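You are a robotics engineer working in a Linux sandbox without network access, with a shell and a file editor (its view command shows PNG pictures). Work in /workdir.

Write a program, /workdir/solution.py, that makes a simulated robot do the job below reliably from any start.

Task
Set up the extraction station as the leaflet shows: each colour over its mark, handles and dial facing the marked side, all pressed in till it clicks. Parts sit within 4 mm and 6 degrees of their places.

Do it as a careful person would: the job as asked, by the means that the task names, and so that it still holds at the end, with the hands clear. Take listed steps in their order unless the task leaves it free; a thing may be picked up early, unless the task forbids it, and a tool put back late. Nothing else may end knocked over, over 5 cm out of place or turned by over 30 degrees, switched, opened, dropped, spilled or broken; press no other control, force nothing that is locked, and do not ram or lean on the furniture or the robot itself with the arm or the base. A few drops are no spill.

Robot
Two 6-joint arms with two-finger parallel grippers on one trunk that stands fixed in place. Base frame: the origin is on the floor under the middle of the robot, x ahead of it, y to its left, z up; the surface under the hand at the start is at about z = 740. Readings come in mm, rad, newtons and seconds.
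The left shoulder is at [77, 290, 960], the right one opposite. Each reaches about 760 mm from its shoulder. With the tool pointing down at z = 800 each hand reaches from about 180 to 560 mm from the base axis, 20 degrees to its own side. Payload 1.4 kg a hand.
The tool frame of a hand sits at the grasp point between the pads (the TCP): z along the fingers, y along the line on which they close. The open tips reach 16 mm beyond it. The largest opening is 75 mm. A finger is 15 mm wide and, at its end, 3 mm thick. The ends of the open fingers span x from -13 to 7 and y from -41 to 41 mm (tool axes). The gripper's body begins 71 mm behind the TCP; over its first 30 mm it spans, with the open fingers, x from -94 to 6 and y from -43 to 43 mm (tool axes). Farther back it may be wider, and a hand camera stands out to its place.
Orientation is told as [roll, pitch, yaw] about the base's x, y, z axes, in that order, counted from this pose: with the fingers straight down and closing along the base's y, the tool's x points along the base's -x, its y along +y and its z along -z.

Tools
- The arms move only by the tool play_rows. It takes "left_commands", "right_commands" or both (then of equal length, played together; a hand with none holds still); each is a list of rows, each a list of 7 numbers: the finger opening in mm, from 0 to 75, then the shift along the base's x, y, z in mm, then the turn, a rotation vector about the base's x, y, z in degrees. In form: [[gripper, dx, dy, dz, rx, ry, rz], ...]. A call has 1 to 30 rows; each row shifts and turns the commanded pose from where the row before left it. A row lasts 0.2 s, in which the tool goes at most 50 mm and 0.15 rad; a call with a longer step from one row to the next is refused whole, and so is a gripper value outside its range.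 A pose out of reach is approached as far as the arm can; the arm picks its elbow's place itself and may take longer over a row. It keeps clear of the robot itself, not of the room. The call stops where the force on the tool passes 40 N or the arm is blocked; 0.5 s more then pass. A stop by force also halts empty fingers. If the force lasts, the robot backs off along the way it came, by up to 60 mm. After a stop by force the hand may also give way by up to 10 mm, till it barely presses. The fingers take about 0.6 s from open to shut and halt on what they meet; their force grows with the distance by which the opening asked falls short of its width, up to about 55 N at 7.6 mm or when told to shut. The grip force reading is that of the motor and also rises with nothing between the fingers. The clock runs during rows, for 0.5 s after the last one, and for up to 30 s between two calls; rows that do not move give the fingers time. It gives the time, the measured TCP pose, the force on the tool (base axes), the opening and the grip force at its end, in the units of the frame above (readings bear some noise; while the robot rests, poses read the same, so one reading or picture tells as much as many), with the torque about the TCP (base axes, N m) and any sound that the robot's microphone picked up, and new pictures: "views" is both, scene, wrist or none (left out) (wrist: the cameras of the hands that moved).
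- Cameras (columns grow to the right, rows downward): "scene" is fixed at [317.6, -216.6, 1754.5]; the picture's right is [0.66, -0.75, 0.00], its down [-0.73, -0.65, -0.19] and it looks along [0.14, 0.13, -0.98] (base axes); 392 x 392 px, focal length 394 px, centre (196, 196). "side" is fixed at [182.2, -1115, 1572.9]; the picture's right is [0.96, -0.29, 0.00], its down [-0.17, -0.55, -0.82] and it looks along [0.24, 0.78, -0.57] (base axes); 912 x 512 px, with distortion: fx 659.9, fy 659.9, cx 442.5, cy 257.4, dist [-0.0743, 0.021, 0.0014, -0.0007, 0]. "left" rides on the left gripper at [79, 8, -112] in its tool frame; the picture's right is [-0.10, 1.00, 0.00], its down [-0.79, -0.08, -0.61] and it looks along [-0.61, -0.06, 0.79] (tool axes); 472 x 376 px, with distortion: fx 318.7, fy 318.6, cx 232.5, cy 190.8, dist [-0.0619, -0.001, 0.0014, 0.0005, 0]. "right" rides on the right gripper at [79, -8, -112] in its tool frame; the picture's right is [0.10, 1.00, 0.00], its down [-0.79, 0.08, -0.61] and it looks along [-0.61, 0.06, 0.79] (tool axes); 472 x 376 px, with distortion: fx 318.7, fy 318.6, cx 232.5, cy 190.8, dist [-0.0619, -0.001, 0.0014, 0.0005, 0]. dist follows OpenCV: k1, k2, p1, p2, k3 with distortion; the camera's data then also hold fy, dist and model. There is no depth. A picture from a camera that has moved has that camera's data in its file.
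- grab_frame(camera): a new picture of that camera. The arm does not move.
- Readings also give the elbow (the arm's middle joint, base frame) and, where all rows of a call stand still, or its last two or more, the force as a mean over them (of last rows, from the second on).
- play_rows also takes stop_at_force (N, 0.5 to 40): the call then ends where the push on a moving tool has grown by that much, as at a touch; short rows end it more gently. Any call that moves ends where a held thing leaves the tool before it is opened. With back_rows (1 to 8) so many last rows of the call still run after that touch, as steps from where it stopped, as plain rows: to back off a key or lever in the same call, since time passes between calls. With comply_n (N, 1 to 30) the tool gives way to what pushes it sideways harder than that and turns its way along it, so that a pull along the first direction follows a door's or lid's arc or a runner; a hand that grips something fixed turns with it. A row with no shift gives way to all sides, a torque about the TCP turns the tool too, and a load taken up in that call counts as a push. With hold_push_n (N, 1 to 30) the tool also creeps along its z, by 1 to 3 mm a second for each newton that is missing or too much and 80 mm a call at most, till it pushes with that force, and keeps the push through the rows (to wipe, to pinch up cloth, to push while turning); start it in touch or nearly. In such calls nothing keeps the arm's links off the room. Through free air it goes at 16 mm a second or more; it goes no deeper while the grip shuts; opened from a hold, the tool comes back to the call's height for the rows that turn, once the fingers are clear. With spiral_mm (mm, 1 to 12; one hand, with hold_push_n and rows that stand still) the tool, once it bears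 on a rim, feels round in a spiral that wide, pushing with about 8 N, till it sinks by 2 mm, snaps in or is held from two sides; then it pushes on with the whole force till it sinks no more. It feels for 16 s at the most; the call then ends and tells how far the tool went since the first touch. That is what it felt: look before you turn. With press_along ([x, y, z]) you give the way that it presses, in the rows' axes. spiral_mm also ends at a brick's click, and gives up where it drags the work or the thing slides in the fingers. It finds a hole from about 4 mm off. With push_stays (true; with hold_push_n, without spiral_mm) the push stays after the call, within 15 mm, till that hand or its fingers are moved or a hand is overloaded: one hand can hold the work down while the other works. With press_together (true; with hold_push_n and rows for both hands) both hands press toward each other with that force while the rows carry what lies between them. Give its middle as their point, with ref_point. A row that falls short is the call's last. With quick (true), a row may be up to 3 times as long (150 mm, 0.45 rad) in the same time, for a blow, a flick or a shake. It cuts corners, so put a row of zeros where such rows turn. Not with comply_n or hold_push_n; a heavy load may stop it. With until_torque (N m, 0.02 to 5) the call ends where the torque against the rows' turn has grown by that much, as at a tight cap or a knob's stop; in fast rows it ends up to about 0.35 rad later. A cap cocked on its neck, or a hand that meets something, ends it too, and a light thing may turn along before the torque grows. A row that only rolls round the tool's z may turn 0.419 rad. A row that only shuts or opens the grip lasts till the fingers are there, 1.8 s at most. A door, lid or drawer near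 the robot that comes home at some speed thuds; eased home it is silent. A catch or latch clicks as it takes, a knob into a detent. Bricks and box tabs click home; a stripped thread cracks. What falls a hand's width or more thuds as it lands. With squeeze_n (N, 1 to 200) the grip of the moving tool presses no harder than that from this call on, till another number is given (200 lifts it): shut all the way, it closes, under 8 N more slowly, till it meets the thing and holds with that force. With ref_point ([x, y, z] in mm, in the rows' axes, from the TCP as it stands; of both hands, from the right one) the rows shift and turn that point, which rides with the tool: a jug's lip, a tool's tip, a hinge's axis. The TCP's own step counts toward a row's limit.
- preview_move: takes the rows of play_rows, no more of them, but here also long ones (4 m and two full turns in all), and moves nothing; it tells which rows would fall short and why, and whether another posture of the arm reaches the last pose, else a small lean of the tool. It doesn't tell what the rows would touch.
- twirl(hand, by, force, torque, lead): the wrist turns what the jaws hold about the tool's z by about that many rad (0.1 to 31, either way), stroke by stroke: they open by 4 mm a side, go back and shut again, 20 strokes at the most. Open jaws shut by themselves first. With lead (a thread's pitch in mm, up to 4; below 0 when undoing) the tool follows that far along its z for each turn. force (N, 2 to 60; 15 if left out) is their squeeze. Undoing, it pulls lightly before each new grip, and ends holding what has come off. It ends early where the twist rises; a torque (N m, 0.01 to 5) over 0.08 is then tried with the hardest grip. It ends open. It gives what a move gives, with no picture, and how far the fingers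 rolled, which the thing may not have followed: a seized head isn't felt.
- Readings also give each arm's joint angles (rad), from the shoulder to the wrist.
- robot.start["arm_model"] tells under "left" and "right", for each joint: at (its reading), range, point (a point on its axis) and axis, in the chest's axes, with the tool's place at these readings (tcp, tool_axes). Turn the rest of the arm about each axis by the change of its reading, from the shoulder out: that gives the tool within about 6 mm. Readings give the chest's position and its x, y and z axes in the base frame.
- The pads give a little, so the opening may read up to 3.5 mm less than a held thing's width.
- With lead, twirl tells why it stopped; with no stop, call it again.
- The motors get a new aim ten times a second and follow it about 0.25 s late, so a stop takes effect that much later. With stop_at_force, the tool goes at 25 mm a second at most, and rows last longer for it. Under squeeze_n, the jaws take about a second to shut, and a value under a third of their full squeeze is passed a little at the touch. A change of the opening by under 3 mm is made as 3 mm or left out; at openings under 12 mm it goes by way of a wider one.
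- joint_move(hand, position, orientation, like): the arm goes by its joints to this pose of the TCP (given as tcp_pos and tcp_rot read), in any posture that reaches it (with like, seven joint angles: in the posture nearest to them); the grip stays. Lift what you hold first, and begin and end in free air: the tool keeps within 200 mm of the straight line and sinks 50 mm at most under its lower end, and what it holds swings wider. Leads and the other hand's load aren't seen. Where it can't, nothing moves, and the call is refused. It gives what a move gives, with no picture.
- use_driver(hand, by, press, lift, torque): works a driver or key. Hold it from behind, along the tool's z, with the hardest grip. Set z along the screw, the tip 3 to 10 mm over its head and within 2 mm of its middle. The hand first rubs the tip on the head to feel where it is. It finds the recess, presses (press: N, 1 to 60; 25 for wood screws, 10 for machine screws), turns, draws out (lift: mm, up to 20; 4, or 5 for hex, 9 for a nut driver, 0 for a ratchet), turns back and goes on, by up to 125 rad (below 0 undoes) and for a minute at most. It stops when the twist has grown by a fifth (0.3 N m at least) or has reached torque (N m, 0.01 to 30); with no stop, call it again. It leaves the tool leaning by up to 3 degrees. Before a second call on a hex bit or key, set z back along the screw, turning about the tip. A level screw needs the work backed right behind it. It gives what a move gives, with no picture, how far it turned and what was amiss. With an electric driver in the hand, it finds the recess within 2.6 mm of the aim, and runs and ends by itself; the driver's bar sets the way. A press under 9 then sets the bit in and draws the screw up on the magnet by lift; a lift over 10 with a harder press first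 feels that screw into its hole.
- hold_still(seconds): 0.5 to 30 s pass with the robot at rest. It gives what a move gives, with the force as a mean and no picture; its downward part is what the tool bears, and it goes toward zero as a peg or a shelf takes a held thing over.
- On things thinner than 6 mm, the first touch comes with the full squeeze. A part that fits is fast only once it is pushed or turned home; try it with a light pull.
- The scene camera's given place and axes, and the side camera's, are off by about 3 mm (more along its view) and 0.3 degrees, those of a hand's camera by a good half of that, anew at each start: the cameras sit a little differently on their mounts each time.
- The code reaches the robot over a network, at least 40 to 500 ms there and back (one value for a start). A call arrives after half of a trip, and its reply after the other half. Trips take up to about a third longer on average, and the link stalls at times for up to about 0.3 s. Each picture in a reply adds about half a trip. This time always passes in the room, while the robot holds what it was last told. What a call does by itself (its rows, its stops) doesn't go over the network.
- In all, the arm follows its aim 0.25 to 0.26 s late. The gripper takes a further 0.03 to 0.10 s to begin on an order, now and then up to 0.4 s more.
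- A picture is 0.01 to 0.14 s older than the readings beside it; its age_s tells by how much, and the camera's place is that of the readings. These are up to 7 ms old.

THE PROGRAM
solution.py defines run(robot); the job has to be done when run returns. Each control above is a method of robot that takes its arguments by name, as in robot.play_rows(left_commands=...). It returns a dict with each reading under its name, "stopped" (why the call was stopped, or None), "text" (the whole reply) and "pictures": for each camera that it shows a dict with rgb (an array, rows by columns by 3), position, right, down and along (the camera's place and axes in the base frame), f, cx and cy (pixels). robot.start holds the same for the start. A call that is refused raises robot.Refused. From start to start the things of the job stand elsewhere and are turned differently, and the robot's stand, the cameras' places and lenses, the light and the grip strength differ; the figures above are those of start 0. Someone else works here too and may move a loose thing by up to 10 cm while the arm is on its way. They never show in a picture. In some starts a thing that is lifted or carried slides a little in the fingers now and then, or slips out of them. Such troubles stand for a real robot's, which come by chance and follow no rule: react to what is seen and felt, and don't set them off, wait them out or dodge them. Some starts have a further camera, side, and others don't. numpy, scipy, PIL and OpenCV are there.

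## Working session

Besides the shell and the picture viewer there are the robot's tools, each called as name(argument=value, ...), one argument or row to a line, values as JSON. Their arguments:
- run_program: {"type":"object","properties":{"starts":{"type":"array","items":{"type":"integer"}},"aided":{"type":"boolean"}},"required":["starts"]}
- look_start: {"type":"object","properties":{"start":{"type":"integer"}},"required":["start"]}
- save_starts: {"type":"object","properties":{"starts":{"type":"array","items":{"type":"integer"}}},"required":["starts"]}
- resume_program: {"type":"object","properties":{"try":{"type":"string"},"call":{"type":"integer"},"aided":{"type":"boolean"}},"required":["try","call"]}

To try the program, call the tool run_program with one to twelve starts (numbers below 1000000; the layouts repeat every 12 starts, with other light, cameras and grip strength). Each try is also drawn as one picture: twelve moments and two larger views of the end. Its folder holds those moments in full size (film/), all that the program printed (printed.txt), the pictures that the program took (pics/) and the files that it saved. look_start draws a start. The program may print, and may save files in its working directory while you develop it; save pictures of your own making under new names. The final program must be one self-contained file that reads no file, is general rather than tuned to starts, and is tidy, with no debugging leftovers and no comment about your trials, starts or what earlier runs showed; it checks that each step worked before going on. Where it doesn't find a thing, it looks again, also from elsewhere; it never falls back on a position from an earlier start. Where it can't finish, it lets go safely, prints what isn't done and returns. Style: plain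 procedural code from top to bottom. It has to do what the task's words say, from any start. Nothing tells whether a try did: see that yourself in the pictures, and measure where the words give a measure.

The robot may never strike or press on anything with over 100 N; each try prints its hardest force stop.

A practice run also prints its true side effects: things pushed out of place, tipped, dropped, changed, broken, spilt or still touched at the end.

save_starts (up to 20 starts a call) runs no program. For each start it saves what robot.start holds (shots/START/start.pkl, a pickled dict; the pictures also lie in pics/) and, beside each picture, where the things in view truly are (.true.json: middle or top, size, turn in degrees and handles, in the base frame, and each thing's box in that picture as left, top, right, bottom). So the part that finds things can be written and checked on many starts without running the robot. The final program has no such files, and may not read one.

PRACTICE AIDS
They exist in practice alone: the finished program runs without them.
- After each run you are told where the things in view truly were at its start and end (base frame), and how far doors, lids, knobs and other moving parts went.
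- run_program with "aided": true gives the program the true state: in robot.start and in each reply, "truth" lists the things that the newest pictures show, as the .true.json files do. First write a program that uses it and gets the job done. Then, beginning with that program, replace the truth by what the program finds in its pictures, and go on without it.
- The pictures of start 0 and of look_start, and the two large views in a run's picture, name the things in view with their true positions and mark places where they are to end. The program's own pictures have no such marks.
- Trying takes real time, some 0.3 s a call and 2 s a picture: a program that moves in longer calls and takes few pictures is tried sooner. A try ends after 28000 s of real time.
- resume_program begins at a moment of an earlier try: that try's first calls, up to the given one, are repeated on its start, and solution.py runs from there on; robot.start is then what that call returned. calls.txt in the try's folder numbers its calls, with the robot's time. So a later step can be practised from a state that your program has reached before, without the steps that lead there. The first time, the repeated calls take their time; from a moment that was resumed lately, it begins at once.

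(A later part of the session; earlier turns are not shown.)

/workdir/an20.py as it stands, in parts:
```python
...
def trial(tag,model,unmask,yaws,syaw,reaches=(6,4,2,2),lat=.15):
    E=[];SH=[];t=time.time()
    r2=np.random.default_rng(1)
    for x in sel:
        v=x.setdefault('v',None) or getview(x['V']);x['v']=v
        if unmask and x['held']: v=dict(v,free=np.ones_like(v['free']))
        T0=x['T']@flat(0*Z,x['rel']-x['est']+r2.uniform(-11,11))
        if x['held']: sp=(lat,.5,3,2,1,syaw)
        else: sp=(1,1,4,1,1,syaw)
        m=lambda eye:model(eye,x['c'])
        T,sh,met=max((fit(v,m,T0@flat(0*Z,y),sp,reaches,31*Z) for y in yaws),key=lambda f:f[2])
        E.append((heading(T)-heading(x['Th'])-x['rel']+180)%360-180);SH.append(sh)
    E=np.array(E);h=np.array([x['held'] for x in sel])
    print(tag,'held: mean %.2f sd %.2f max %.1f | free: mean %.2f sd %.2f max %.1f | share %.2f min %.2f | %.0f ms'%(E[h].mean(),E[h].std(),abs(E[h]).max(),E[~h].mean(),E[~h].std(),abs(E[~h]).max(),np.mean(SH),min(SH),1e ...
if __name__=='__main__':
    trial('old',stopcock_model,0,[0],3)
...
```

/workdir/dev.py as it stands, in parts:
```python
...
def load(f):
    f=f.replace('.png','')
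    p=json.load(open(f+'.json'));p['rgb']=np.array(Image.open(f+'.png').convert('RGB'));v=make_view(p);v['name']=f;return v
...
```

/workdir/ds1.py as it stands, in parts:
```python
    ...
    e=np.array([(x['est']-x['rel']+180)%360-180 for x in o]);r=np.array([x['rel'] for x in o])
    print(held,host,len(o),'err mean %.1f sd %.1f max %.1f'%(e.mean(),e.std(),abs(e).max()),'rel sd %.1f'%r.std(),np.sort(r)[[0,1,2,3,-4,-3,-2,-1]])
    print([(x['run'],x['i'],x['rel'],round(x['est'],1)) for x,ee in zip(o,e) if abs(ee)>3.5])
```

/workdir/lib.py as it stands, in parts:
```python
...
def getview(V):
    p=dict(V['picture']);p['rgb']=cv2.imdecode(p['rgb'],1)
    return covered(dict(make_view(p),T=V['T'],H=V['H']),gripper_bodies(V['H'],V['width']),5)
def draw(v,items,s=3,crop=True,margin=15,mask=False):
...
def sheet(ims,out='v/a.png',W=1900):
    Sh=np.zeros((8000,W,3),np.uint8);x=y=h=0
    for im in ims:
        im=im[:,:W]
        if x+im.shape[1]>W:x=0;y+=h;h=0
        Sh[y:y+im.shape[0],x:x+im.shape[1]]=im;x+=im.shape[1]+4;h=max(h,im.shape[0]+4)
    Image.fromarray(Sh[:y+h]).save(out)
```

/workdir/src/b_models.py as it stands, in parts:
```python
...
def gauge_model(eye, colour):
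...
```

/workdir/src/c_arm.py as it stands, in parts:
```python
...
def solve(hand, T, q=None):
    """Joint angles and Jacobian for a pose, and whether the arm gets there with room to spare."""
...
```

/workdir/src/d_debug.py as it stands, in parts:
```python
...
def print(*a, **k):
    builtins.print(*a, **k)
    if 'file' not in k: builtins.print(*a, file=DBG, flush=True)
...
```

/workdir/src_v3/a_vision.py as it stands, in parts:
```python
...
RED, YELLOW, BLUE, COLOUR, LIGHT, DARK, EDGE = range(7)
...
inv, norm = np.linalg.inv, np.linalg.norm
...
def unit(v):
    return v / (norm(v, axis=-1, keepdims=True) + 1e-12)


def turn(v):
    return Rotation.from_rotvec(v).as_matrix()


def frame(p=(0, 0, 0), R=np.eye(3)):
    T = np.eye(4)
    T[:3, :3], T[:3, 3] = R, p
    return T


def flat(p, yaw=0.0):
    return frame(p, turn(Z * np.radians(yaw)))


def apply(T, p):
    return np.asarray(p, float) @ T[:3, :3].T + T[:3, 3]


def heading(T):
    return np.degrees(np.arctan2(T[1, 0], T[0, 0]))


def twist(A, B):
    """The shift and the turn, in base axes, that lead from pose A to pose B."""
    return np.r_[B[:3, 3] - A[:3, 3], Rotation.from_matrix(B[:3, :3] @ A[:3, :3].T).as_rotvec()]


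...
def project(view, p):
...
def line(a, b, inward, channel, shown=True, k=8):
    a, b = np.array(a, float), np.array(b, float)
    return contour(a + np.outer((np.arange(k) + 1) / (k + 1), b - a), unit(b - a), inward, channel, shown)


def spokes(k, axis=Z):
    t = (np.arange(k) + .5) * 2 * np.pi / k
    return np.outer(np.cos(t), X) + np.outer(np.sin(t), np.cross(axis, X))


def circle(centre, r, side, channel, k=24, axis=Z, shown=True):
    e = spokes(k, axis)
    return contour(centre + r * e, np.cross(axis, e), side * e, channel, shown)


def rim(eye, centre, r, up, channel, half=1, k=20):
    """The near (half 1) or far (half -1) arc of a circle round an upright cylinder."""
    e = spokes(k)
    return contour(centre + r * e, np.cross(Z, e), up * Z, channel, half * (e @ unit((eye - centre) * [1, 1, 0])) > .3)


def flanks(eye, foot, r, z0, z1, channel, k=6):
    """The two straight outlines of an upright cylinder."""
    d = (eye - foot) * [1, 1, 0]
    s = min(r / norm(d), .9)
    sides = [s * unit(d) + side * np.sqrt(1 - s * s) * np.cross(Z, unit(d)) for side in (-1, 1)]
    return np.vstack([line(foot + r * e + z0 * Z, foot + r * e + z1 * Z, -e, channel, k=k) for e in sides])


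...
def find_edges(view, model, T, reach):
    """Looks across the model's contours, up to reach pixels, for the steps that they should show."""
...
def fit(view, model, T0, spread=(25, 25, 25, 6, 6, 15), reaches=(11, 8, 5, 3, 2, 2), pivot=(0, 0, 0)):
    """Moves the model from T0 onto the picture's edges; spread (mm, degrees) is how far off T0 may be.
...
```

```bash
cd /workdir; for s in 16 20; do awk '/===== red_cartridge/,/===== gauge/' runs/026_start$s/dbg.txt | cut -c1-200; echo; done; grep -h "sits gauge" runs/026*/dbg.txt | cut -c1-200
```

```text
[210 541s] ===== red_cartridge calls so far 293
[211 546s]   see #83 stand [543.   86.9 743. ] rpy [  3.4  -0.4 -83.1] 0.94 78
[211 546s] approach stand pitch 40.00 off [ 0.4 -0.5 -1.5  0.2 -3.3 -0.5]
[212 550s] settle left [-0.6  0.9 -2.   0.2 -0.   0.4] bias [-0.6  1.2  2.2 -0.2 -0.3 -0. ]
[213 551s]   at grasp [-0.   0.7 -0.8]
[214 553s] grip gauge 38.40 [([602.0, 100.0, 789.0], -85.0, 5)]
[214 553s]   see #84 stand [535.7  84.2 747.4] rpy [ -0.6  -0.4 -83.7] 0.63 82
[214 553s]   see #84 ('gauge', 3) [601.2  91.  765.2] rpy [ -0.7  -4.6 -86.6] 0.78 41
[214 553s]   held [-0.  -1.1 -2.3  1.   4.7  3.8] middle 0.07 0.68
[216 561s]   see #85 ('gauge', 3) [263.2 -98.1 878.5] rpy [  -0.3   -0.1 -159.4] 0.78 42
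[216 561s]    follow [ 0.2 -0.   0.1  0.1 -0.3  0.3] 38.40 [([274.0, -91.0, 897.0], -158.0, 4)]
[216 561s]   see #85 tank [ 376.9 -126.2  743.1] rpy [  -0.6   -4.6 -159.9] 0.82 377
[216 561s]   see #85 port [ 377.  -126.2  742.9] rpy [  -0.6   -4.5 -159.9] 0.98 42
[217 565s]   see #86 ('gauge', 3) [ 259.1 -167.6  814.4] rpy [  -0.5    0.2 -159.7] 0.76 41
[217 565s]    follow [ 0.1 -0.2  0.  -0.1 -0.  -0.2] 38.40 [([270.0, -159.0, 832.0], -159.0, 1)]
[217 565s]   see #86 tank [ 387.5 -122.1  753.1] rpy [  -0.5    0.  -158.7] 0.62 99
[217 565s]   see #86 port [ 387.6 -122.4  752.9] rpy [  -0.5    0.1 -158.6] 0.93 27
[217 565s]   hover off [23.2  3.3 -4.  -0.1  0.   1. ]
[218 573s] settle left [ 1.6 -2.6  2.9 -0.5 -0.1 -0.1] bias [ 0.5 -0.6  4.2 -0.6 -0.3 -0.1]
[218 573s]   see #87 ('gauge', 3) [ 281.3 -161.2  807.3] rpy [  -0.5    0.2 -158.7] 0.76 41
[218 573s]    follow [ 0.  -0.1  0.  -0.  -0.  -0.1] 38.40 [([292.0, -153.0, 825.0], -157.0, 1)]
[218 573s]   no tank in #87
[218 573s]   LOST SIGHT
[219 581s]   see #88 ('gauge', 3) [259.6 -98.7 882. ] rpy [   0.     0.3 -158.7] 0.78 42
[219 581s]    follow [-0.   0.1  0.   0.2  0.1  0. ] 38.40 [([267.0, -93.0, 900.0], -158.0, 1)]
[219 581s]   see #88 tank [ 393.5 -122.1  753.2] rpy [   0.4   -0.1 -159.5] 0.83 367
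[219 581s]   see #88 port [ 393.5 -122.1  753. ] rpy [   0.4   -0.  -159.5] 0.95 41
[220 585s]   see #89 ('gauge', 3) [ 263.2 -168.1  816.6] rpy [   0.     0.2 -159.5] 0.74 40
[220 585s]    follow [ 0.1  0.   0.1  0.2 -0.1 -0.1] 38.40 [([274.0, -160.0, 834.0], -158.0, 1)]
[220 585s]   see #89 tank [ 387.6 -123.8  752.4] rpy [  -0.2   -0.2 -159.4] 0.60 97
[220 585s]   see #89 port [ 387.7 -123.9  752.3] rpy [  -0.2   -0.2 -159.4] 0.93 25
[220 585s]   hover off [20.2  4.5 -7.   0.1  0.5  0.1]
[221 593s] settle left [ 0.8 -0.6  0.2 -0.1  0.   0.1] bias [ 1.  -1.   4.3 -0.6 -0.3 -0. ]
[221 593s]   see #90 ('gauge', 3) [ 282.  -163.2  809.7] rpy [  -0.1    0.1 -159.5] 0.76 41
[221 593s]    follow [ 0.  -0.1 -0.  -0.1 -0.  -0.1] 38.40 [([293.0, -155.0, 828.0], -158.0, 1)]
[221 593s]   see #90 tank [ 388.5 -125.8  753.5] rpy [   0.5    0.2 -159.9] 0.56 88
[221 593s]   see #90 port [ 388.5 -125.9  753.4] rpy [   0.5    0.2 -159.9] 1.00 19
[221 593s]   hover off [ 0.2 -0.8  0.5 -0.6 -0.3 -0.4]
[222 601s] settle left [ 0.7 -0.7  0.9 -0.1 -0.1 -0.2] bias [ 1.5 -1.5  4.9 -0.7 -0.4 -0.2]
[223 602s]   entry 0 [-0.2  0.3  1.7  0.4 -0.1 -0.3] [([293.0, -155.0, 815.0], -159.0, 1)]
[224 604s]   push 5 [-1.9  0.8 -0.2  0.7 -0.2 -0.6] [([293.0, -155.0, 815.0], -159.0, 1)] [([392.0, -122.0, 786.0], -162.0, 0)] [-0.4, 2.1, 9.3]
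[225 606s]   push 10 [-2.7 -0.  -2.8  1.3 -0.2 -0.4] [([293.0, -156.0, 815.0], -159.0, 0)] [([392.0, -122.0, 786.0], -162.0, 0)] [-4.2, 8.8, 16.9]
[226 608s]    ! None ['heard: snap']
[226 608s]   push 13 [-2.4  0.9 -5.2  2.1  0.2 -0.3] [([293.0, -155.0, 814.0], -159.0, 1)] [([392.0, -122.0, 786.0], -162.0, 0)] [-4.7, 10.6, 22.6]
[229 615s]   see #91 tank [ 388.8 -122.7  754.5] rpy [  -0.2   -0.2 -159.6] 0.61 153
[229 615s]   see #91 port [ 388.9 -123.1  754.5] rpy [  -0.2   -0.2 -159.6] 0.46 13
[229 615s]   see #91 ('gauge', 3) [ 282.6 -161.3  797.5] rpy [  -0.4    0.  -156.4] 0.70 49
[229 615s]   sits gauge [-0.4  0.9  0.1  0.2 -0.1  3.2] 0.70 [([293.0, -155.0, 814.0], -158.0, 0)] [([392.0, -122.0, 786.0], -161.0, 0)]
[229 615s] ===== gauge calls so far 321

[234 612s] ===== red_cartridge calls so far 324
[235 617s]   see #90 stand [485.1  92.4 742.3] rpy [   0.5    1.2 -106.3] 0.95 83
[235 617s] approach stand pitch 25.00 off [-3.1  4.5 -4.7  1.4 -0.2 -1. ]
[236 619s]   see #91 stand [484.5  90.7 744.7] rpy [   0.1    0.1 -106.4] 0.96 86
[236 619s] approach stand pitch 25.00 off [ 0.2 -1.2  5.4  0.  -0.2  0.1]
[237 622s] settle left [ 0.6  2.5 -2.7  0.4  0.3  0.4] bias [-0.9 -3.9  1.1  0.3 -0.1  0.1]
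[238 624s]   at grasp [-2.1 -2.1 -0.3]
[239 626s] grip gauge 38.50 [([547.0, 77.0, 789.0], -105.0, 5)]
[239 626s]   see #92 stand [483.8  90.2 743.8] rpy [  -0.8   -0.6 -106.3] 0.56 67
[239 626s]   see #92 ('gauge', 3) [547.5  71.4 760.9] rpy [  -0.2   -3.8 -106.5] 0.80 47
[239 626s]   held [0.2 1.8 2.3 0.5 4.  0.8] middle 0.07 0.67
[241 633s]   see #93 ('gauge', 3) [262.6 -81.8 875.2] rpy [  -0.4   -0.2 -160.5] 0.80 47
[241 633s]    follow [ 0.2  0.1  0.2  0.5 -0.2 -0.1] 38.50 [([268.0, -71.0, 901.0], -158.0, 2)]
[241 633s]   see #93 tank [ 385.8 -119.6  742.6] rpy [   0.4   -2.5 -159.8] 0.78 349
[241 633s]   see #93 port [ 385.8 -119.6  742.6] rpy [   0.4   -2.5 -159.8] 0.00 0
[242 637s]   see #94 ('gauge', 3) [ 262.3 -160.6  809.5] rpy [  -0.3   -0.1 -159.6] 0.82 49
[242 637s]    follow [ 0.  -0.1  0.1  0.2 -0.  -0.1] 38.50 [([269.0, -149.0, 834.0], -158.0, 1)]
[242 637s]   see #94 tank [ 393.7 -119.5  746.4] rpy [   0.7   -0.1 -161. ] 0.66 84
[242 637s]   see #94 port [ 393.7 -119.5  746.3] rpy [   0.7   -0.  -161. ] 0.92 27
[242 637s]   hover off [24.   5.6 -5.8 -0.9 -0.4 -1.4]
[243 645s] settle left [ 1.8 -2.4  3.2 -0.4 -0.2 -0.1] bias [ 0.3 -5.5  3.3 -0.  -0.2 -0. ]
[243 645s]   see #95 ('gauge', 3) [ 284.  -152.8  800.8] rpy [  -0.3   -0.2 -161. ] 0.82 49
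[243 645s]    follow [ 0.   0.   0.1  0.2 -0.  -0.1] 38.50 [([291.0, -141.0, 825.0], -159.0, 1)]
[243 645s]   see #95 tank [ 391.8 -116.   747.1] rpy [  -0.3    0.1 -159.8] 0.73 90
[243 645s]   see #95 port [ 391.8 -116.   747.1] rpy [  -0.3    0.1 -159.8] 1.00 12
[243 645s]   hover off [ 1.1 -3.   3.5  0.1 -0.2  1.1]
[244 649s] settle left [-0.6 -1.6  1.  -0.5 -0.3 -0.1] bias [-0.1 -6.7  4.  -0.4 -0.4 -0.1]
[245 652s] settle left [ 1.8  1.6 -1.3  0.1  0.   0.1] bias [ 1.2 -5.6  3.1 -0.3 -0.4  0. ]
[246 655s] settle left [-0.3  0.5 -0.7  0.2  0.1  0.2] bias [ 1.  -5.2  2.6 -0.2 -0.3  0.1]
[247 657s]   entry 0 [ 0.2  0.3  1.3  0.3 -0.   0.2] [([293.0, -144.0, 815.0], -158.0, 1)]
[248 658s]   push 5 [-0.9  0.1  0.1  0.4 -0.1  0.1] [([293.0, -144.0, 815.0], -158.0, 0)] [([390.0, -106.0, 786.0], -159.0, 0)] [2.1, -4.3, 9.3]
[249 660s]   push 10 [-1.4  0.5 -1.4  0.7  0.   0.3] [([293.0, -144.0, 815.0], -157.0, 0)] [([390.0, -106.0, 786.0], -159.0, 0)] [-2.1, 4.3, 12.7]
[250 661s]    ! None ['heard: snap']
[250 661s]   push 13 [-1.4  1.1 -3.8  1.3  0.3  0.2] [([293.0, -143.0, 814.0], -157.0, 1)] [([390.0, -106.0, 786.0], -159.0, 0)] [-2.8, 5.1, 17.1]
[253 668s]   see #96 tank [ 392.6 -115.5  747.9] rpy [   0.    -0.3 -160.2] 0.66 184
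[253 668s]   see #96 port [ 392.8 -116.2  747.9] rpy [   0.    -0.3 -160.2] 0.67 28
[253 668s]   see #96 ('gauge', 3) [ 286.3 -153.7  791.1] rpy [   0.1   -0.2 -158.1] 0.71 50
[253 668s]   sits gauge [-0.4  0.7  0.1 -0.  -0.1  2. ] 0.71 [([293.0, -143.0, 814.0], -157.0, 0)] [([390.0, -106.0, 786.0], -159.0, 0)]
[253 668s] ===== gauge calls so far 350

[229 615s]   sits gauge [-0.4  0.9  0.1  0.2 -0.1  3.2] 0.70 [([293.0, -155.0, 814.0], -158.0, 0)] [([392.0, -122.0, 786.0], -161.0, 0)]
[222 503s]   sits gauge [-0.1  0.5 -0.3  0.1  0.1 -0.2] 0.84 [([295.0, -138.0, 814.0], -158.0, 0)] [([391.0, -97.0, 786.0], -157.0, 0)]
[224 564s]   sits gauge [ 0.   0.1 -0.4  0.7 -0.  -0.1] 0.82 [([297.0, -149.0, 814.0], -158.0, 0)] [([393.0, -108.0, 786.0], -157.0, 0)]
[239 679s]   sits gauge [-0.2  0.1 -0.2  0.2 -0.   1. ] 0.78 [([290.0, -136.0, 814.0], -160.0, 0)] [([388.0, -100.0, 786.0], -160.0, 0)]
[253 668s]   sits gauge [-0.4  0.7  0.1 -0.  -0.1  2. ] 0.71 [([293.0, -143.0, 814.0], -157.0, 0)] [([390.0, -106.0, 786.0], -159.0, 0)]
[240 567s]   sits gauge [-0.2  0.5 -0.2  0.2  0.3  0.7] 0.79 [([300.0, -146.0, 814.0], -153.0, 0)] [([393.0, -99.0, 786.0], -153.0, 0)]
[218 490s]   sits gauge [-0.1  0.1 -0.1  0.3 -0.1 -0.5] 0.75 [([288.0, -129.0, 814.0], -160.0, 0)] [([386.0, -91.0, 786.0], -159.0, 0)]
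[210 474s]   sits gauge [-0.2  0.1 -0.4  0.7  0.2  0.6] 0.78 [([296.0, -127.0, 814.0], -159.0, 0)] [([394.0, -90.0, 786.0], -159.0, 0)]
[245 552s]   sits gauge [-0.4  0.7 -0.   0.   0.1  1.9] 0.76 [([295.0, -140.0, 814.0], -153.0, 0)] [([389.0, -94.0, 786.0], -154.0, 0)]
[235 557s]   sits gauge [-0.4  0.3 -0.4  0.3  0.2  0.9] 0.77 [([292.0, -141.0, 814.0], -160.0, 0)] [([391.0, -106.0, 786.0], -160.0, 0)]
[275 743s]   sits gauge [-0.2  0.1  0.1 -0.   0.1  0.3] 0.74 [([289.0, -138.0, 814.0], -161.0, 0)] [([388.0, -104.0, 786.0], -161.0, 0)]
[230 527s]   sits gauge [-0.1 -0.1 -0.4  0.3  0.  -0.6] 0.75 [([290.0, -131.0, 814.0], -158.0, 0)] [([386.0, -90.0, 786.0], -157.0, 0)]
```

```bash
cd /workdir; for s in 19 20; do awk '/===== red_tube/,/ drawn /' runs/026_start$s/dbg.txt | cut -c1-200; echo; done; grep -h "see #[0-9] top" runs/026_start{19,20,25,27,16}/dbg.txt
```

```text
[83 201s] ===== red_tube calls so far 117
[84 204s]   see #34 tank [ 405.1 -109.6  743.9] rpy [   0.7    0.5 -155.8] 0.77 152
[84 204s]   no top in #34
[85 210s]   no top in #35
[86 215s]   no top in #36
[87 218s]   see #37 top [ 574.  -402.8  751.2] rpy [  1.6  -2.6 -91.9] 1.00 281
[87 218s] approach top pitch 0.00 off [ 117.3  -63.1 -110.6  -11.8    9.    87.7]
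[88 223s]   see #38 top [ 582.1 -333.2  744.7] rpy [  0.4  -0.5 -91.7] 1.00 169
[88 223s] approach top pitch 0.00 off [14.5 65.1 15.2 -0.  -2.4 -0.4]
Trouble with the top: the top is out of reach.
[89 226s]    ! None ['right hand out of reach, approached as far as the arm can: row 9 (row 9: joint 4 at its end (1 is at the shoulder); short by 6.0 mm and 0.0 rad)']
Trouble in backing off: the right hand fell short.
[92 229s]   see #39 tank [ 402.8 -107.6  741.2] rpy [   0.     0.  -155.8] 0.79 157
[92 229s]   no top in #39
[93 235s]   see #40 top [ 584.3 -297.7  747.7] rpy [ -0.3   0.4 -91.2] 1.00 278
[93 235s] approach top pitch 20.00 off [ 4.2 33.5  3.   0.9 -0.5  0.3]
[94 237s]   see #41 top [ 584.5 -296.   747.3] rpy [ -0.1   0.4 -91.1] 0.99 272
[94 237s] approach top pitch 20.00 off [ 0.5 -1.5 -1.3  0.8 -0.2  0. ]
[95 240s] settle right [ 0.5 -1.4  1.7  0.3 -0.3 -0.2] bias [ 0.2 -0.6  0.4 -0.3  0.2  0.1]
[96 242s]   at grasp [-2.6 -0.2 -0.7]
[97 245s] drawn [([477.0, -333.0, 758.0], -107.0, 0)] [ 5.8 -0.1  0.7 -0.1 -1.4 -0.2]

[85 219s] ===== red_tube calls so far 118
[86 222s]   see #33 tank [ 397.7 -110.3  744.9] rpy [   0.4    0.3 -159.6] 0.89 176
[86 222s]   no top in #33
[87 228s]   no top in #34
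[88 233s]   no top in #35
[89 237s]   see #36 top [ 646.4 -392.6  741.9] rpy [  0.2  -1.4 -77.8] 0.93 168
[89 237s] approach top pitch 0.00 off [ 193.5  -54.4 -115.8  -13.1    9.6  101. ]
Trouble with the top: the top is out of reach.
[92 242s]   see #37 tank [ 396.9 -109.1  743.4] rpy [   0.1    0.  -159.6] 0.88 175
[92 242s]   no top in #37
[93 247s]   see #38 top [ 645.5 -387.8  741.1] rpy [  0.2  -0.2 -77.4] 0.97 261
[93 247s] approach top pitch 40.00 off [ 2.6 -1.2  5.2  1.  -0.4 -0.4]
[94 251s] settle right [ 2.2  0.2  1.3  0.9 -0.3 -0.3] bias [ 2.2 -2.  -0.7  0.  -0.1 -0. ]
[95 252s]   at grasp [-2.8 -1.1 -3.2]
[96 257s] drawn [([486.0, -341.0, 758.0], -110.0, 0)] [-2.4  2.3 -1.5  0.6  0.8  0.3]

[3 4s]   see #3 top [ 404.3 -365.9  766.9] rpy [ 10.1   4.3 -78.3] 0.54 148
[4 11s]   see #4 top [ 426.1 -344.9  757.2] rpy [ 12.5   2.6 -87.5] 0.56 154
[4 9s]   see #4 top [ 377.7 -346.8  766.3] rpy [  9.9   5.4 -74.9] 0.50 137
[3 3s]   see #3 top [ 433.5 -376.   755.5] rpy [ 10.6   4.1 -92.7] 0.55 157
[5 14s]   see #5 top [ 584.  -371.9  740.4] rpy [ -0.2  -0.7 -75.9] 0.98 219
```

```bash
cd /workdir; cat > an22.py <<'E'
from lib import *
NAMES=dict(rack='rack', top='tank top', tank='vacuum tank', stand='stand')
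rows=[]
for d in sorted(glob.glob('runs/02[26]_start*')):
    L,V=pickle.load(open(d+'/log.pkl','rb'))
    for i,v in enumerate(V):
        for name,T,sh,met,_,done in v.get('fits',[]):
            if name in NAMES and v.get('tries') and v['truth']:
                tr=[t for t in v['tries'] if t[0]==name]
                if not tr: continue
                guess=tr[0][1]
                exp=guess is not None and norm(twist(guess, T) * [1, 1, 1, 150, 150, 150]) < 20
                t=[x for x in v['truth'] if NAMES[name] in x['name']]
                if not t: continue
                dist=norm(np.array(t[0]['centre'][:2])-T[:2,3])
                rows.append((d[5:],i,v['hand'],name,exp,sh,met,np.degrees(np.arccos(T[2,2])),dist))
for exp in (0,1):
    print('expected',exp)
    r=sorted([x for x in rows if x[4]==exp],key=lambda x:x[5])
    print(len(r))
    for x in r[:22]: print('  ',x[0],x[1],x[2],x[3],'share %.2f met %d tilt %.1f dist %.0f'%x[5:])
print('tilt');
for x in sorted(rows,key=lambda x:-x[7])[:16]: print('  ',x[0],x[1],x[2],x[3],x[4],'share %.2f met %d tilt %.1f dist %.0f'%x[5:])
E
OMP_NUM_THREADS=1 python3 an22.py
```

```text
expected 0
73
   026_start25 4 right top share 0.50 met 137 tilt 11.2 dist 300
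   026_start22 4 right top share 0.50 met 131 tilt 8.7 dist 213
   026_start19 3 right top share 0.54 met 148 tilt 11.0 dist 165
   026_start27 3 right top share 0.55 met 157 tilt 11.4 dist 195
   026_start20 4 right top share 0.56 met 154 tilt 12.8 dist 226
   026_start19 9 left rack share 0.63 met 175 tilt 3.4 dist 9
   026_start21 11 left rack share 0.68 met 201 tilt 1.4 dist 13
   026_start19 45 left top share 0.73 met 155 tilt 3.1 dist 4
   026_start25 93 left tank share 0.74 met 282 tilt 1.3 dist 27
   026_start21 44 left top share 0.79 met 166 tilt 2.6 dist 11
   026_start19 2 right tank share 0.81 met 144 tilt 0.8 dist 12
   026_start16 85 left tank share 0.82 met 377 tilt 4.6 dist 16
   026_start20 10 left rack share 0.82 met 234 tilt 1.4 dist 9
   026_start16 2 right tank share 0.83 met 139 tilt 0.6 dist 16
   026_start2 2 right tank share 0.84 met 84 tilt 3.0 dist 15
   026_start22 5 right tank share 0.85 met 175 tilt 8.4 dist 15
   026_start19 4 right tank share 0.86 met 177 tilt 10.7 dist 19
   026_start20 2 right tank share 0.87 met 154 tilt 0.3 dist 12
   026_start24 2 right tank share 0.88 met 120 tilt 1.6 dist 11
   026_start22 2 right tank share 0.88 met 182 tilt 0.6 dist 12
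   026_start25 44 left top share 0.88 met 194 tilt 1.0 dist 20
   026_start25 5 right tank share 0.88 met 178 tilt 10.9 dist 23
expected 1
1029
   026_start23 75 left tank share 0.52 met 67 tilt 0.8 dist 12
   026_start24 85 left tank share 0.54 met 76 tilt 0.4 dist 10
   026_start16 90 left tank share 0.56 met 88 tilt 0.5 dist 5
   026_start24 86 left tank share 0.56 met 85 tilt 0.8 dist 9
   026_start20 92 left stand share 0.56 met 67 tilt 1.0 dist 3
   026_start23 76 left tank share 0.57 met 79 tilt 0.6 dist 14
   026_start23 10 left rack share 0.58 met 171 tilt 1.4 dist 0
   026_start27 84 left tank share 0.59 met 68 tilt 1.0 dist 18
   026_start23 12 left rack share 0.59 met 174 tilt 0.2 dist 2
   026_start16 89 left tank share 0.60 met 97 tilt 0.3 dist 5
   026_start25 96 left tank share 0.60 met 162 tilt 0.3 dist 22
   026_start16 91 left tank share 0.61 met 153 tilt 0.3 dist 3
   026_start27 86 left tank share 0.61 met 156 tilt 0.1 dist 14
   026_start23 77 left tank share 0.62 met 149 tilt 0.9 dist 17
   026_start19 86 left tank share 0.62 met 86 tilt 0.5 dist 9
   026_start19 11 left rack share 0.62 met 184 tilt 0.4 dist 4
   026_start16 86 left tank share 0.62 met 99 tilt 0.5 dist 5
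   026_start2 89 left tank share 0.62 met 81 tilt 0.2 dist 20
   026_start27 85 left tank share 0.63 met 76 tilt 0.9 dist 15
   026_start2 88 left tank share 0.63 met 79 tilt 0.3 dist 22
   026_start23 73 left stand share 0.63 met 80 tilt 0.6 dist 4
   026_start2 86 left stand share 0.63 met 80 tilt 0.4 dist 11
tilt
   026_start20 4 right top False share 0.56 met 154 tilt 12.8 dist 226
   026_start20 5 right tank False share 0.91 met 171 tilt 12.4 dist 33
   026_start27 3 right top False share 0.55 met 157 tilt 11.4 dist 195
   026_start25 4 right top False share 0.50 met 137 tilt 11.2 dist 300
   026_start27 4 right tank False share 0.93 met 185 tilt 11.2 dist 24
   026_start19 3 right top False share 0.54 met 148 tilt 11.0 dist 165
   026_start25 5 right tank False share 0.88 met 178 tilt 10.9 dist 23
   026_start19 4 right tank False share 0.86 met 177 tilt 10.7 dist 19
   026_start22 4 right top False share 0.50 met 131 tilt 8.7 dist 213
   026_start22 5 right tank False share 0.85 met 175 tilt 8.4 dist 15
   026_start2 0 left stand False share 0.91 met 510 tilt 4.9 dist 17
   026_start26 0 left stand False share 0.94 met 518 tilt 4.7 dist 20
   026_start16 85 left tank False share 0.82 met 377 tilt 4.6 dist 16
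   026_start19 1 right rack False share 0.93 met 258 tilt 4.5 dist 19
   026_start22 1 right rack False share 0.94 met 236 tilt 4.0 dist 16
   026_start19 84 left tank True share 0.70 met 296 tilt 3.9 dist 14
```

```bash
cd /workdir; cat > ds2.py <<'E'
from lib import *
out=[]
for d in sorted(glob.glob('runs/02[26]_start*')):
    L,V=pickle.load(open(d+'/log.pkl','rb'))
    for i,v in enumerate(V):
        f=v.get('fits',[])
        st=[x for x in f if isinstance(x[0],tuple) and x[0][0]=='gauge']
        host=[x for x in f if x[0] in('tank','stand')]
        if not st or not host or not v['truth']: continue
        t=[x for x in v['truth'] if 'gauge' in x['name']]
        h=[x for x in v['truth'] if ('vacuum tank' if host[-1][0]=='tank' else 'stand') in x['name']]
        if not t or not h: continue
        rel=(t[0]['yaw']-h[0]['yaw']+180)%360-180
        est=(heading(st[-1][1])-heading(host[-1][1])+180)%360-180
        out.append(dict(run=d[5:],i=i,V={k:v[k] for k in('picture','H','T','width','hand')},c=3,T=st[-1][1],share=st[-1][2],met=st[-1][3],host=host[-1][0],Th=host[-1][1],rel=rel,est=est,held=v['width']<41,true=t[0],htrue=h[0]))
pickle.dump(out,open('ds2.pkl','wb'))
for held in (True,False):
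  for host in('stand','tank'):
    o=[x for x in out if x['held']==held and x['host']==host]
    if not o: continue
    e=np.array([(x['est']-x['rel']+180)%360-180 for x in o]);r=np.array([x['rel'] for x in o])
    print(held,host,len(o),'err mean %.1f sd %.1f max %.1f'%(e.mean(),e.std(),abs(e).max()),'rel sd %.1f'%r.std(),np.sort(r)[[0,1,2,3,-4,-3,-2,-1]])
ims=[]
for x in out:
  if (x['run'],x['i']) in [('026_start16',84),('026_start16',85),('026_start16',90),('026_start16',91),('026_start20',95),('026_start27',81)]:
    v=getview(x['V']);T=x['T']
    im=draw(v,[(lambda eye:gauge_model(eye,3),T)],4,margin=25);cv2.putText(im,'%s %d %d %.1f'%(x['run'][4:],x['i'],x['rel'],x['est']),(5,25),0,.7,(255,255,0),2);ims.append(im)
sheet(ims)
E
OMP_NUM_THREADS=1 python3 ds2.py
```

```text
True stand 44 err mean -0.3 sd 0.8 max 3.9 rel sd 8.1 [-17. -17. -17. -17.   1.   1.   1.   1.]
True tank 88 err mean 0.1 sd 1.2 max 4.1 rel sd 20.3 [-2. -2. -2. -2. 60. 60. 60. 60.]
False tank 23 err mean 0.6 sd 0.4 max 1.4 rel sd 1.0 [-1. -1. -1. -1.  1.  1.  2.  3.]
```

View /workdir/v/a.png

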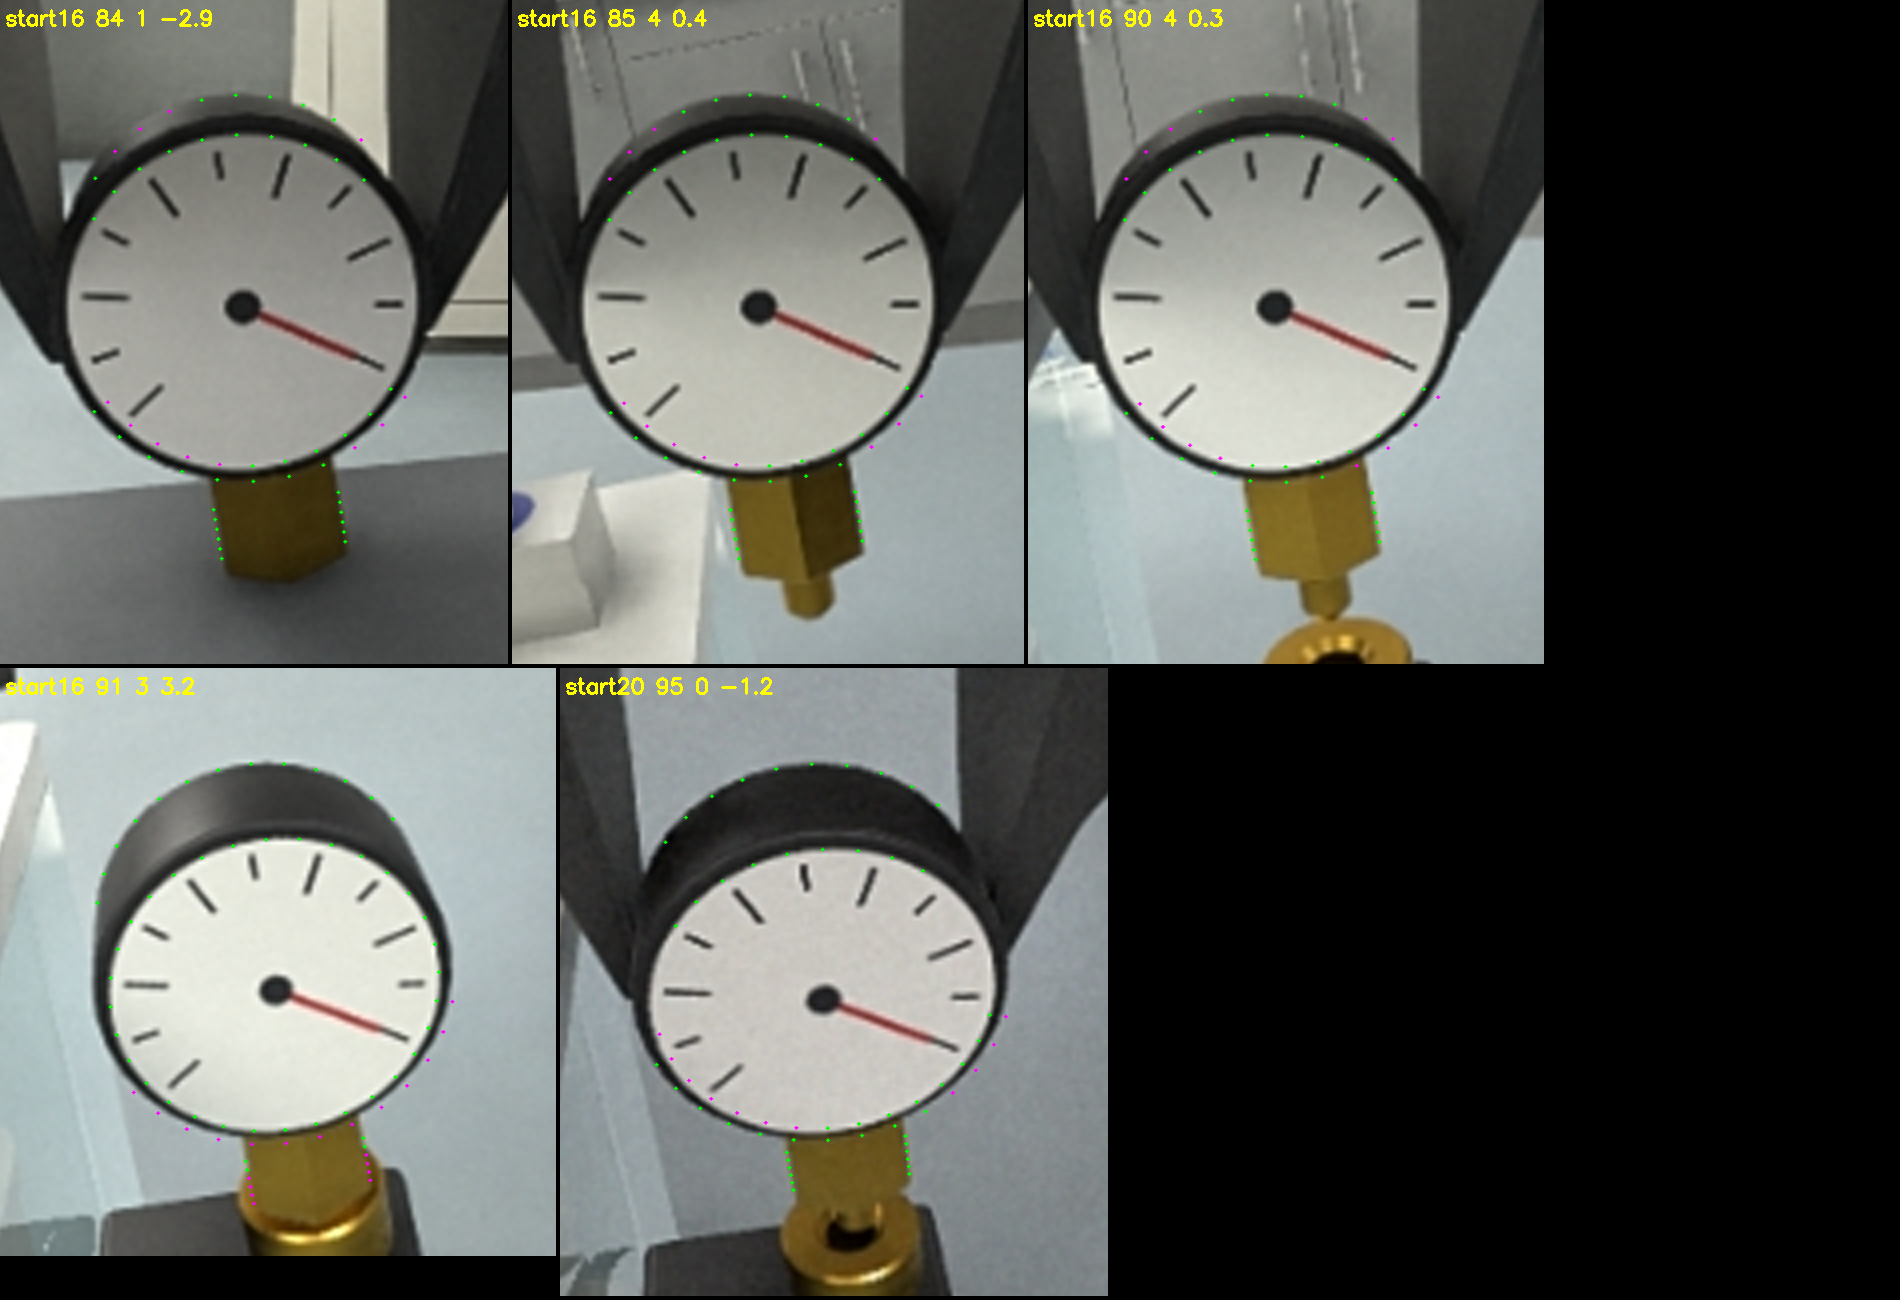

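```bash
cd /workdir; cat > an23.py <<'E'
from lib import *
from scipy.optimize import least_squares
D=pickle.load(open('ds2.pkl','rb'))
rng=np.random.default_rng(0)
for x in D:
    v=getview(x['V'])
    if x['held']: v=dict(v,free=np.ones_like(v['free']))
    x['v']=v
P0=dict(rd=18.,yd=-8.5,rf=19.8,yf=-7.3,rb=19.8,yb=7.3,hx=7.,hz=8.,sp=2.8,sz=0.,zc=41.)
def gm(P):
    def model(eye,colour=3):
        centre=P['zc']*Z
        lean = spokes(32, Y) @ unit(eye - centre)
        hexa=[P['hx']/np.cos(np.pi/6)*turn(k*np.pi/3*Z)@-Y+P['hz']*Z for k in(-1,0,1)]
        c=[circle(centre+P['yd']*Y,P['rd'],-1,LIGHT,32,Y,eye[1]<-20),
           circle(centre+P['yb']*Y,P['rb'],-1,DARK,32,Y,lean*eye[1]<-.15*abs(eye[1])*0+.0*eye[1]-.15*abs(eye[1])),
           circle(centre+P['yf']*Y,P['rf'],-1,DARK,32,Y,lean*eye[1]>.15*abs(eye[1]))]
        c+=[line(p+1.5*Z,p+10*Z,-np.sign(p[0])*X,YELLOW,k=6) for p in hexa[::2]]
        c+=[line(p,(p+hexa[1])/2,Z,YELLOW,k=3) for p in hexa[::2]]
        c+=[flanks(eye,0*Z,P['sp'],1,5,YELLOW,3),rim(eye,P['sz']*Z,P['sp']-.4,1,YELLOW,k=10)]
        return np.vstack(c),[((-16,-7,30),(16,7,52))]
    return model
def refit(x,m,T0=None,reaches=(6,4,2,2),sp=(3,3,3,3,3,8)):
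    return fit(x['v'],m,x['T'] if T0 is None else T0,sp,reaches,50*Z)
def report(tag,m,sp=(3,3,3,3,3,8)):
    F=[refit(x,m,x['T']@flat(0*Z,rng.uniform(-4,4)),sp=sp) for x in D]
    E=np.array([(heading(f[0])-heading(x['Th'])-x['rel']+180)%360-180 for f,x in zip(F,D)]);h=np.array([x['held'] for x in D])
    print(tag,'held: mean %.2f sd %.2f max %.1f | free: mean %.2f sd %.2f max %.1f | share %.2f'%(E[h].mean(),E[h].std(),abs(E[h]).max(),E[~h].mean(),E[~h].std(),abs(E[~h]).max(),np.mean([f[1] for f in F])),flush=True)
    return F
if __name__=='__main__':
  report('old',lambda eye:gauge_model(eye,3))
  P=dict(P0);keys=[k for k in P if k not in('zc',)]
  for it in range(5):
    F=report('it%d'%it,gm(P))
    # joint step with poses eliminated
    A=0;b=0
    for x,f in zip(D,F):
        T=f[0];v=x['v'];eye=apply(inv(T),v['T'][:3,3])
        c0=gm(P)(eye)[0];p,uv,n,w=find_edges(v,gm(P),T,2)
        idx=[np.argmin(norm(c0[:,:3]-q,axis=1)) for q in p]
        def res(T,P_): return ((project(v,apply(T,gm(P_)(eye)[0][idx,:3]))-uv)*n).sum(1)
        e=res(T,P);ww=w/(1+(e/.7)**2)**2
        Jp=np.array([(res(T,dict(P,**{k:P[k]+.01}))-e)/.01 for k in keys]).T
        Jt=np.array([(res(T@frame(h[:3],turn(h[3:])),P)-e)/h.sum() for h in np.diag([.01]*3+[1e-4]*3)]).T
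        # yaw is known
        ye=np.radians((heading(T)-heading(x['Th'])-x['rel']+180)%360-180)
        e=np.r_[e,ye/np.radians(.6)*.3];ww=np.r_[ww,1];Jp=np.vstack([Jp,np.zeros(len(keys))]);Jt=np.vstack([Jt,[0,0,0,0,0,.3/np.radians(.6)]])
        W=np.diag(ww);M=W-W@Jt@inv(Jt.T@W@Jt+1e-6*np.eye(6))@Jt.T@W
        A=A+Jp.T@M@Jp;b=b+Jp.T@M@e
    lam=np.array([3000 if k=='rd' else 3 for k in keys])
    d=-np.linalg.solve(A+np.diag(lam),b+lam*np.array([P[k]-P0[k] for k in keys]))
    for k,dd in zip(keys,d):P[k]+=dd
    print({k:round(float(v),2) for k,v in P.items()})
  F=report('end',gm(P))
  ims=[]
  for x,f in zip(D,F):
    if (x['run'],x['i']) in [('026_start16',84),('026_start16',85),('026_start16',90),('026_start16',91),('026_start20',95),('026_start27',85)]:
      im=draw(x['v'],[(gm(P),f[0])],4,margin=15);cv2.putText(im,'%s %d %d %.1f'%(x['run'][4:],x['i'],x['rel'],heading(f[0])-heading(x['Th'])),(5,25),0,.7,(255,255,0),2);ims.append(im)
  sheet(ims)
E
OMP_NUM_THREADS=1 python3 an23.py; grep -h -i gauge shots/0/pics/*left*.true.json | head -3; python3 - <<'E'
import json,glob
for f in glob.glob('/workdir/shots/0/pics/*scene*.true.json'):
    j=json.load(open(f)); j=j if isinstance(j,list) else j.get('things',j)
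    print([x for x in j if 'gauge' in str(x) or 'red stop' in str(x)])
E
```

```text
old held: mean 0.20 sd 0.66 max 2.4 | free: mean 0.82 sd 0.86 max 3.4 | share 0.82
it0 held: mean 0.16 sd 0.64 max 2.3 | free: mean 0.62 sd 0.78 max 3.0 | share 0.80
{'rd': 18.0, 'yd': -8.09, 'rf': 19.26, 'yf': -7.94, 'rb': 19.6, 'yb': 7.77, 'hx': 6.87, 'hz': 8.75, 'sp': 2.83, 'sz': 0.51, 'zc': 41.0}
it1 held: mean 0.17 sd 0.64 max 2.4 | free: mean 0.13 sd 1.00 max 2.4 | share 0.86
{'rd': 18.0, 'yd': -8.37, 'rf': 19.18, 'yf': -8.37, 'rb': 19.56, 'yb': 7.51, 'hx': 6.86, 'hz': 8.71, 'sp': 2.86, 'sz': 0.73, 'zc': 41.0}
it2 held: mean 0.17 sd 0.65 max 2.4 | free: mean 0.49 sd 0.63 max 1.9 | share 0.88
{'rd': 18.0, 'yd': -8.52, 'rf': 19.16, 'yf': -8.56, 'rb': 19.56, 'yb': 7.35, 'hx': 6.85, 'hz': 8.67, 'sp': 2.88, 'sz': 0.87, 'zc': 41.0}
it3 held: mean 0.17 sd 0.65 max 2.4 | free: mean 0.55 sd 0.90 max 2.9 | share 0.88
{'rd': 18.0, 'yd': -8.61, 'rf': 19.15, 'yf': -8.66, 'rb': 19.56, 'yb': 7.26, 'hx': 6.86, 'hz': 8.64, 'sp': 2.9, 'sz': 0.92, 'zc': 41.0}
it4 held: mean 0.18 sd 0.65 max 2.4 | free: mean 0.67 sd 0.80 max 3.1 | share 0.88
{'rd': 18.0, 'yd': -8.65, 'rf': 19.15, 'yf': -8.7, 'rb': 19.56, 'yb': 7.23, 'hx': 6.86, 'hz': 8.62, 'sp': 2.91, 'sz': 0.95, 'zc': 41.0}
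end held: mean 0.18 sd 0.65 max 2.4 | free: mean 0.74 sd 1.37 max 4.3 | share 0.88
{"time_s": 0.0, "things": [{"name": "vacuum tank", "centre": [514.0, -146.0, 786.0], "size": [233.0, 84.0, 92.0], "yaw": -114.0, "tilt": 0, "foot_top_z": [740.0, 832.0], "box": [-15, 181, 100, 273]}, {"name": "collecting rack", "centre": [426.0, -401.0, 780.0], "size": [153.0, 69.0, 80.0], "yaw": -84.0, "tilt": 0, "foot_top_z": [740.0, 820.0]}, {"name": "tank top", "centre": [576.0, -376.0, 758.0], "size": [170.0, 86.0, 37.0], "yaw": -93.0, "tilt": 0, "foot_top_z": [740.0, 777.0], "box": [-15, 236, 18, 275]}, {"name": "red fraction tube", "centre": [546.0, 90.0, 789.0], "size": [16.0, 16.0, 75.0], "yaw": -96.0, "tilt": 0, "foot_top_z": [752.0, 827.0], "box": [214, 218, 226, 254]}, {"name": "yellow fraction tube", "centre": [541.0, 46.0, 789.0], "size": [16.0, 16.0, 75.0], "yaw": -96.0, "tilt": 0, "foot_top_z": [752.0, 827.0], "box": [181, 214, 196, 255]}, {"name": "blue fraction tube", "centre": [551.0, 133.0, 789.0], "size": [16.0, 16.0, 75.0], "yaw": -96.0, "tilt": 0, "foot_top_z": [752.0, 827.0], "box": [245, 213, 260, 252]}, {"name": "vacuum gauge", "centre": [589.0, 85.0, 788.0], "size": [40.0, 16.0, 61.0], "yaw": -96.0, "tilt": 0, "foot_top_z": [758.0, 819.0], "box": [208, 241, 236, 267]}, {"name": "red stopcock", "centre": [449.0, 56.0, 775.0], "size": [14.0, 23.0, 35.0], "yaw": -96.0, "tilt": 0, "foot_top_z": [758.0, 793.0], "box": [174, 160, 187, 187]}, {"name": "red sorbent cartridge", "centre": [497.0, 51.0, 777.0], "size": [15.0, 15.0, 66.0], "yaw": -96.0, "tilt": 0, "foot_top_z": [744.0, 810.0], "box": [176, 191, 192, 223]}, {"name": "yellow stopcock", "centre": [459.0, 144.0, 775.0], "size": [14.0, 23.0, 35.0], "yaw": -96.0, "tilt": 0, "foot_top_z": [758.0, 793.0], "box": [245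, 157, 257, 184]}, {"name": "yellow sorbent cartridge", "centre": [502.0, 95.0, 777.0], "size": [15.0, 15.0, 66.0], "yaw": -96.0, "tilt": 0, "foot_top_z": [744.0, 810.0], "box": [211, 189, 226, 221]}, {"name": "blue stopcock", "centre": [454.0, 100.0, 775.0], "size": [14.0, 23.0, 35.0], "yaw": -96.0, "tilt": 0, "foot_top_z": [758.0, 793.0], "box": [210, 159, 221, 186]}, {"name": "blue sorbent cartridge", "centre": [507.0, 138.0, 777.0], "size": [15.0, 15.0, 66.0], "yaw": -96.0, "tilt": 0, "foot_top_z": [744.0, 810.0], "box": [245, 187, 260, 220]}, {"name": "knurled ring nut", "centre": [440.0, 219.0, 765.0], "size": [56.0, 56.0, 50.0], "yaw": -90.0, "tilt": 0, "foot_top_z": [740.0, 790.0], "box": [283, 112, 337, 173]}, {"name": "stator", "centre": [430.0, 297.0, 751.0], "size": [43.0, 42.0, 22.0], "yaw": -90.0, "tilt": 0, "foot_top_z": [740.0, 762.0], "box": [349, 100, 386, 137]}, {"name": "cartridge stand", "centre": [524.0, 92.0, 753.0], "size": [132.0, 176.0, 26.0], "yaw": -96.0, "tilt": 0, "foot_top_z": [740.0, 766.0], "box": [163, 140, 267, 247]}]}
[{'name': 'vacuum gauge', 'centre': [589.0, 85.0, 788.0], 'size': [40.0, 16.0, 61.0], 'yaw': -96.0, 'tilt': 0, 'foot_top_z': [758.0, 819.0], 'box': [171, 105, 185, 121]}, {'name': 'red stopcock', 'centre': [449.0, 56.0, 775.0], 'size': [14.0, 23.0, 35.0], 'yaw': -96.0, 'tilt': 0, 'foot_top_z': [758.0, 793.0], 'box': [145, 157, 154, 166]}]
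```

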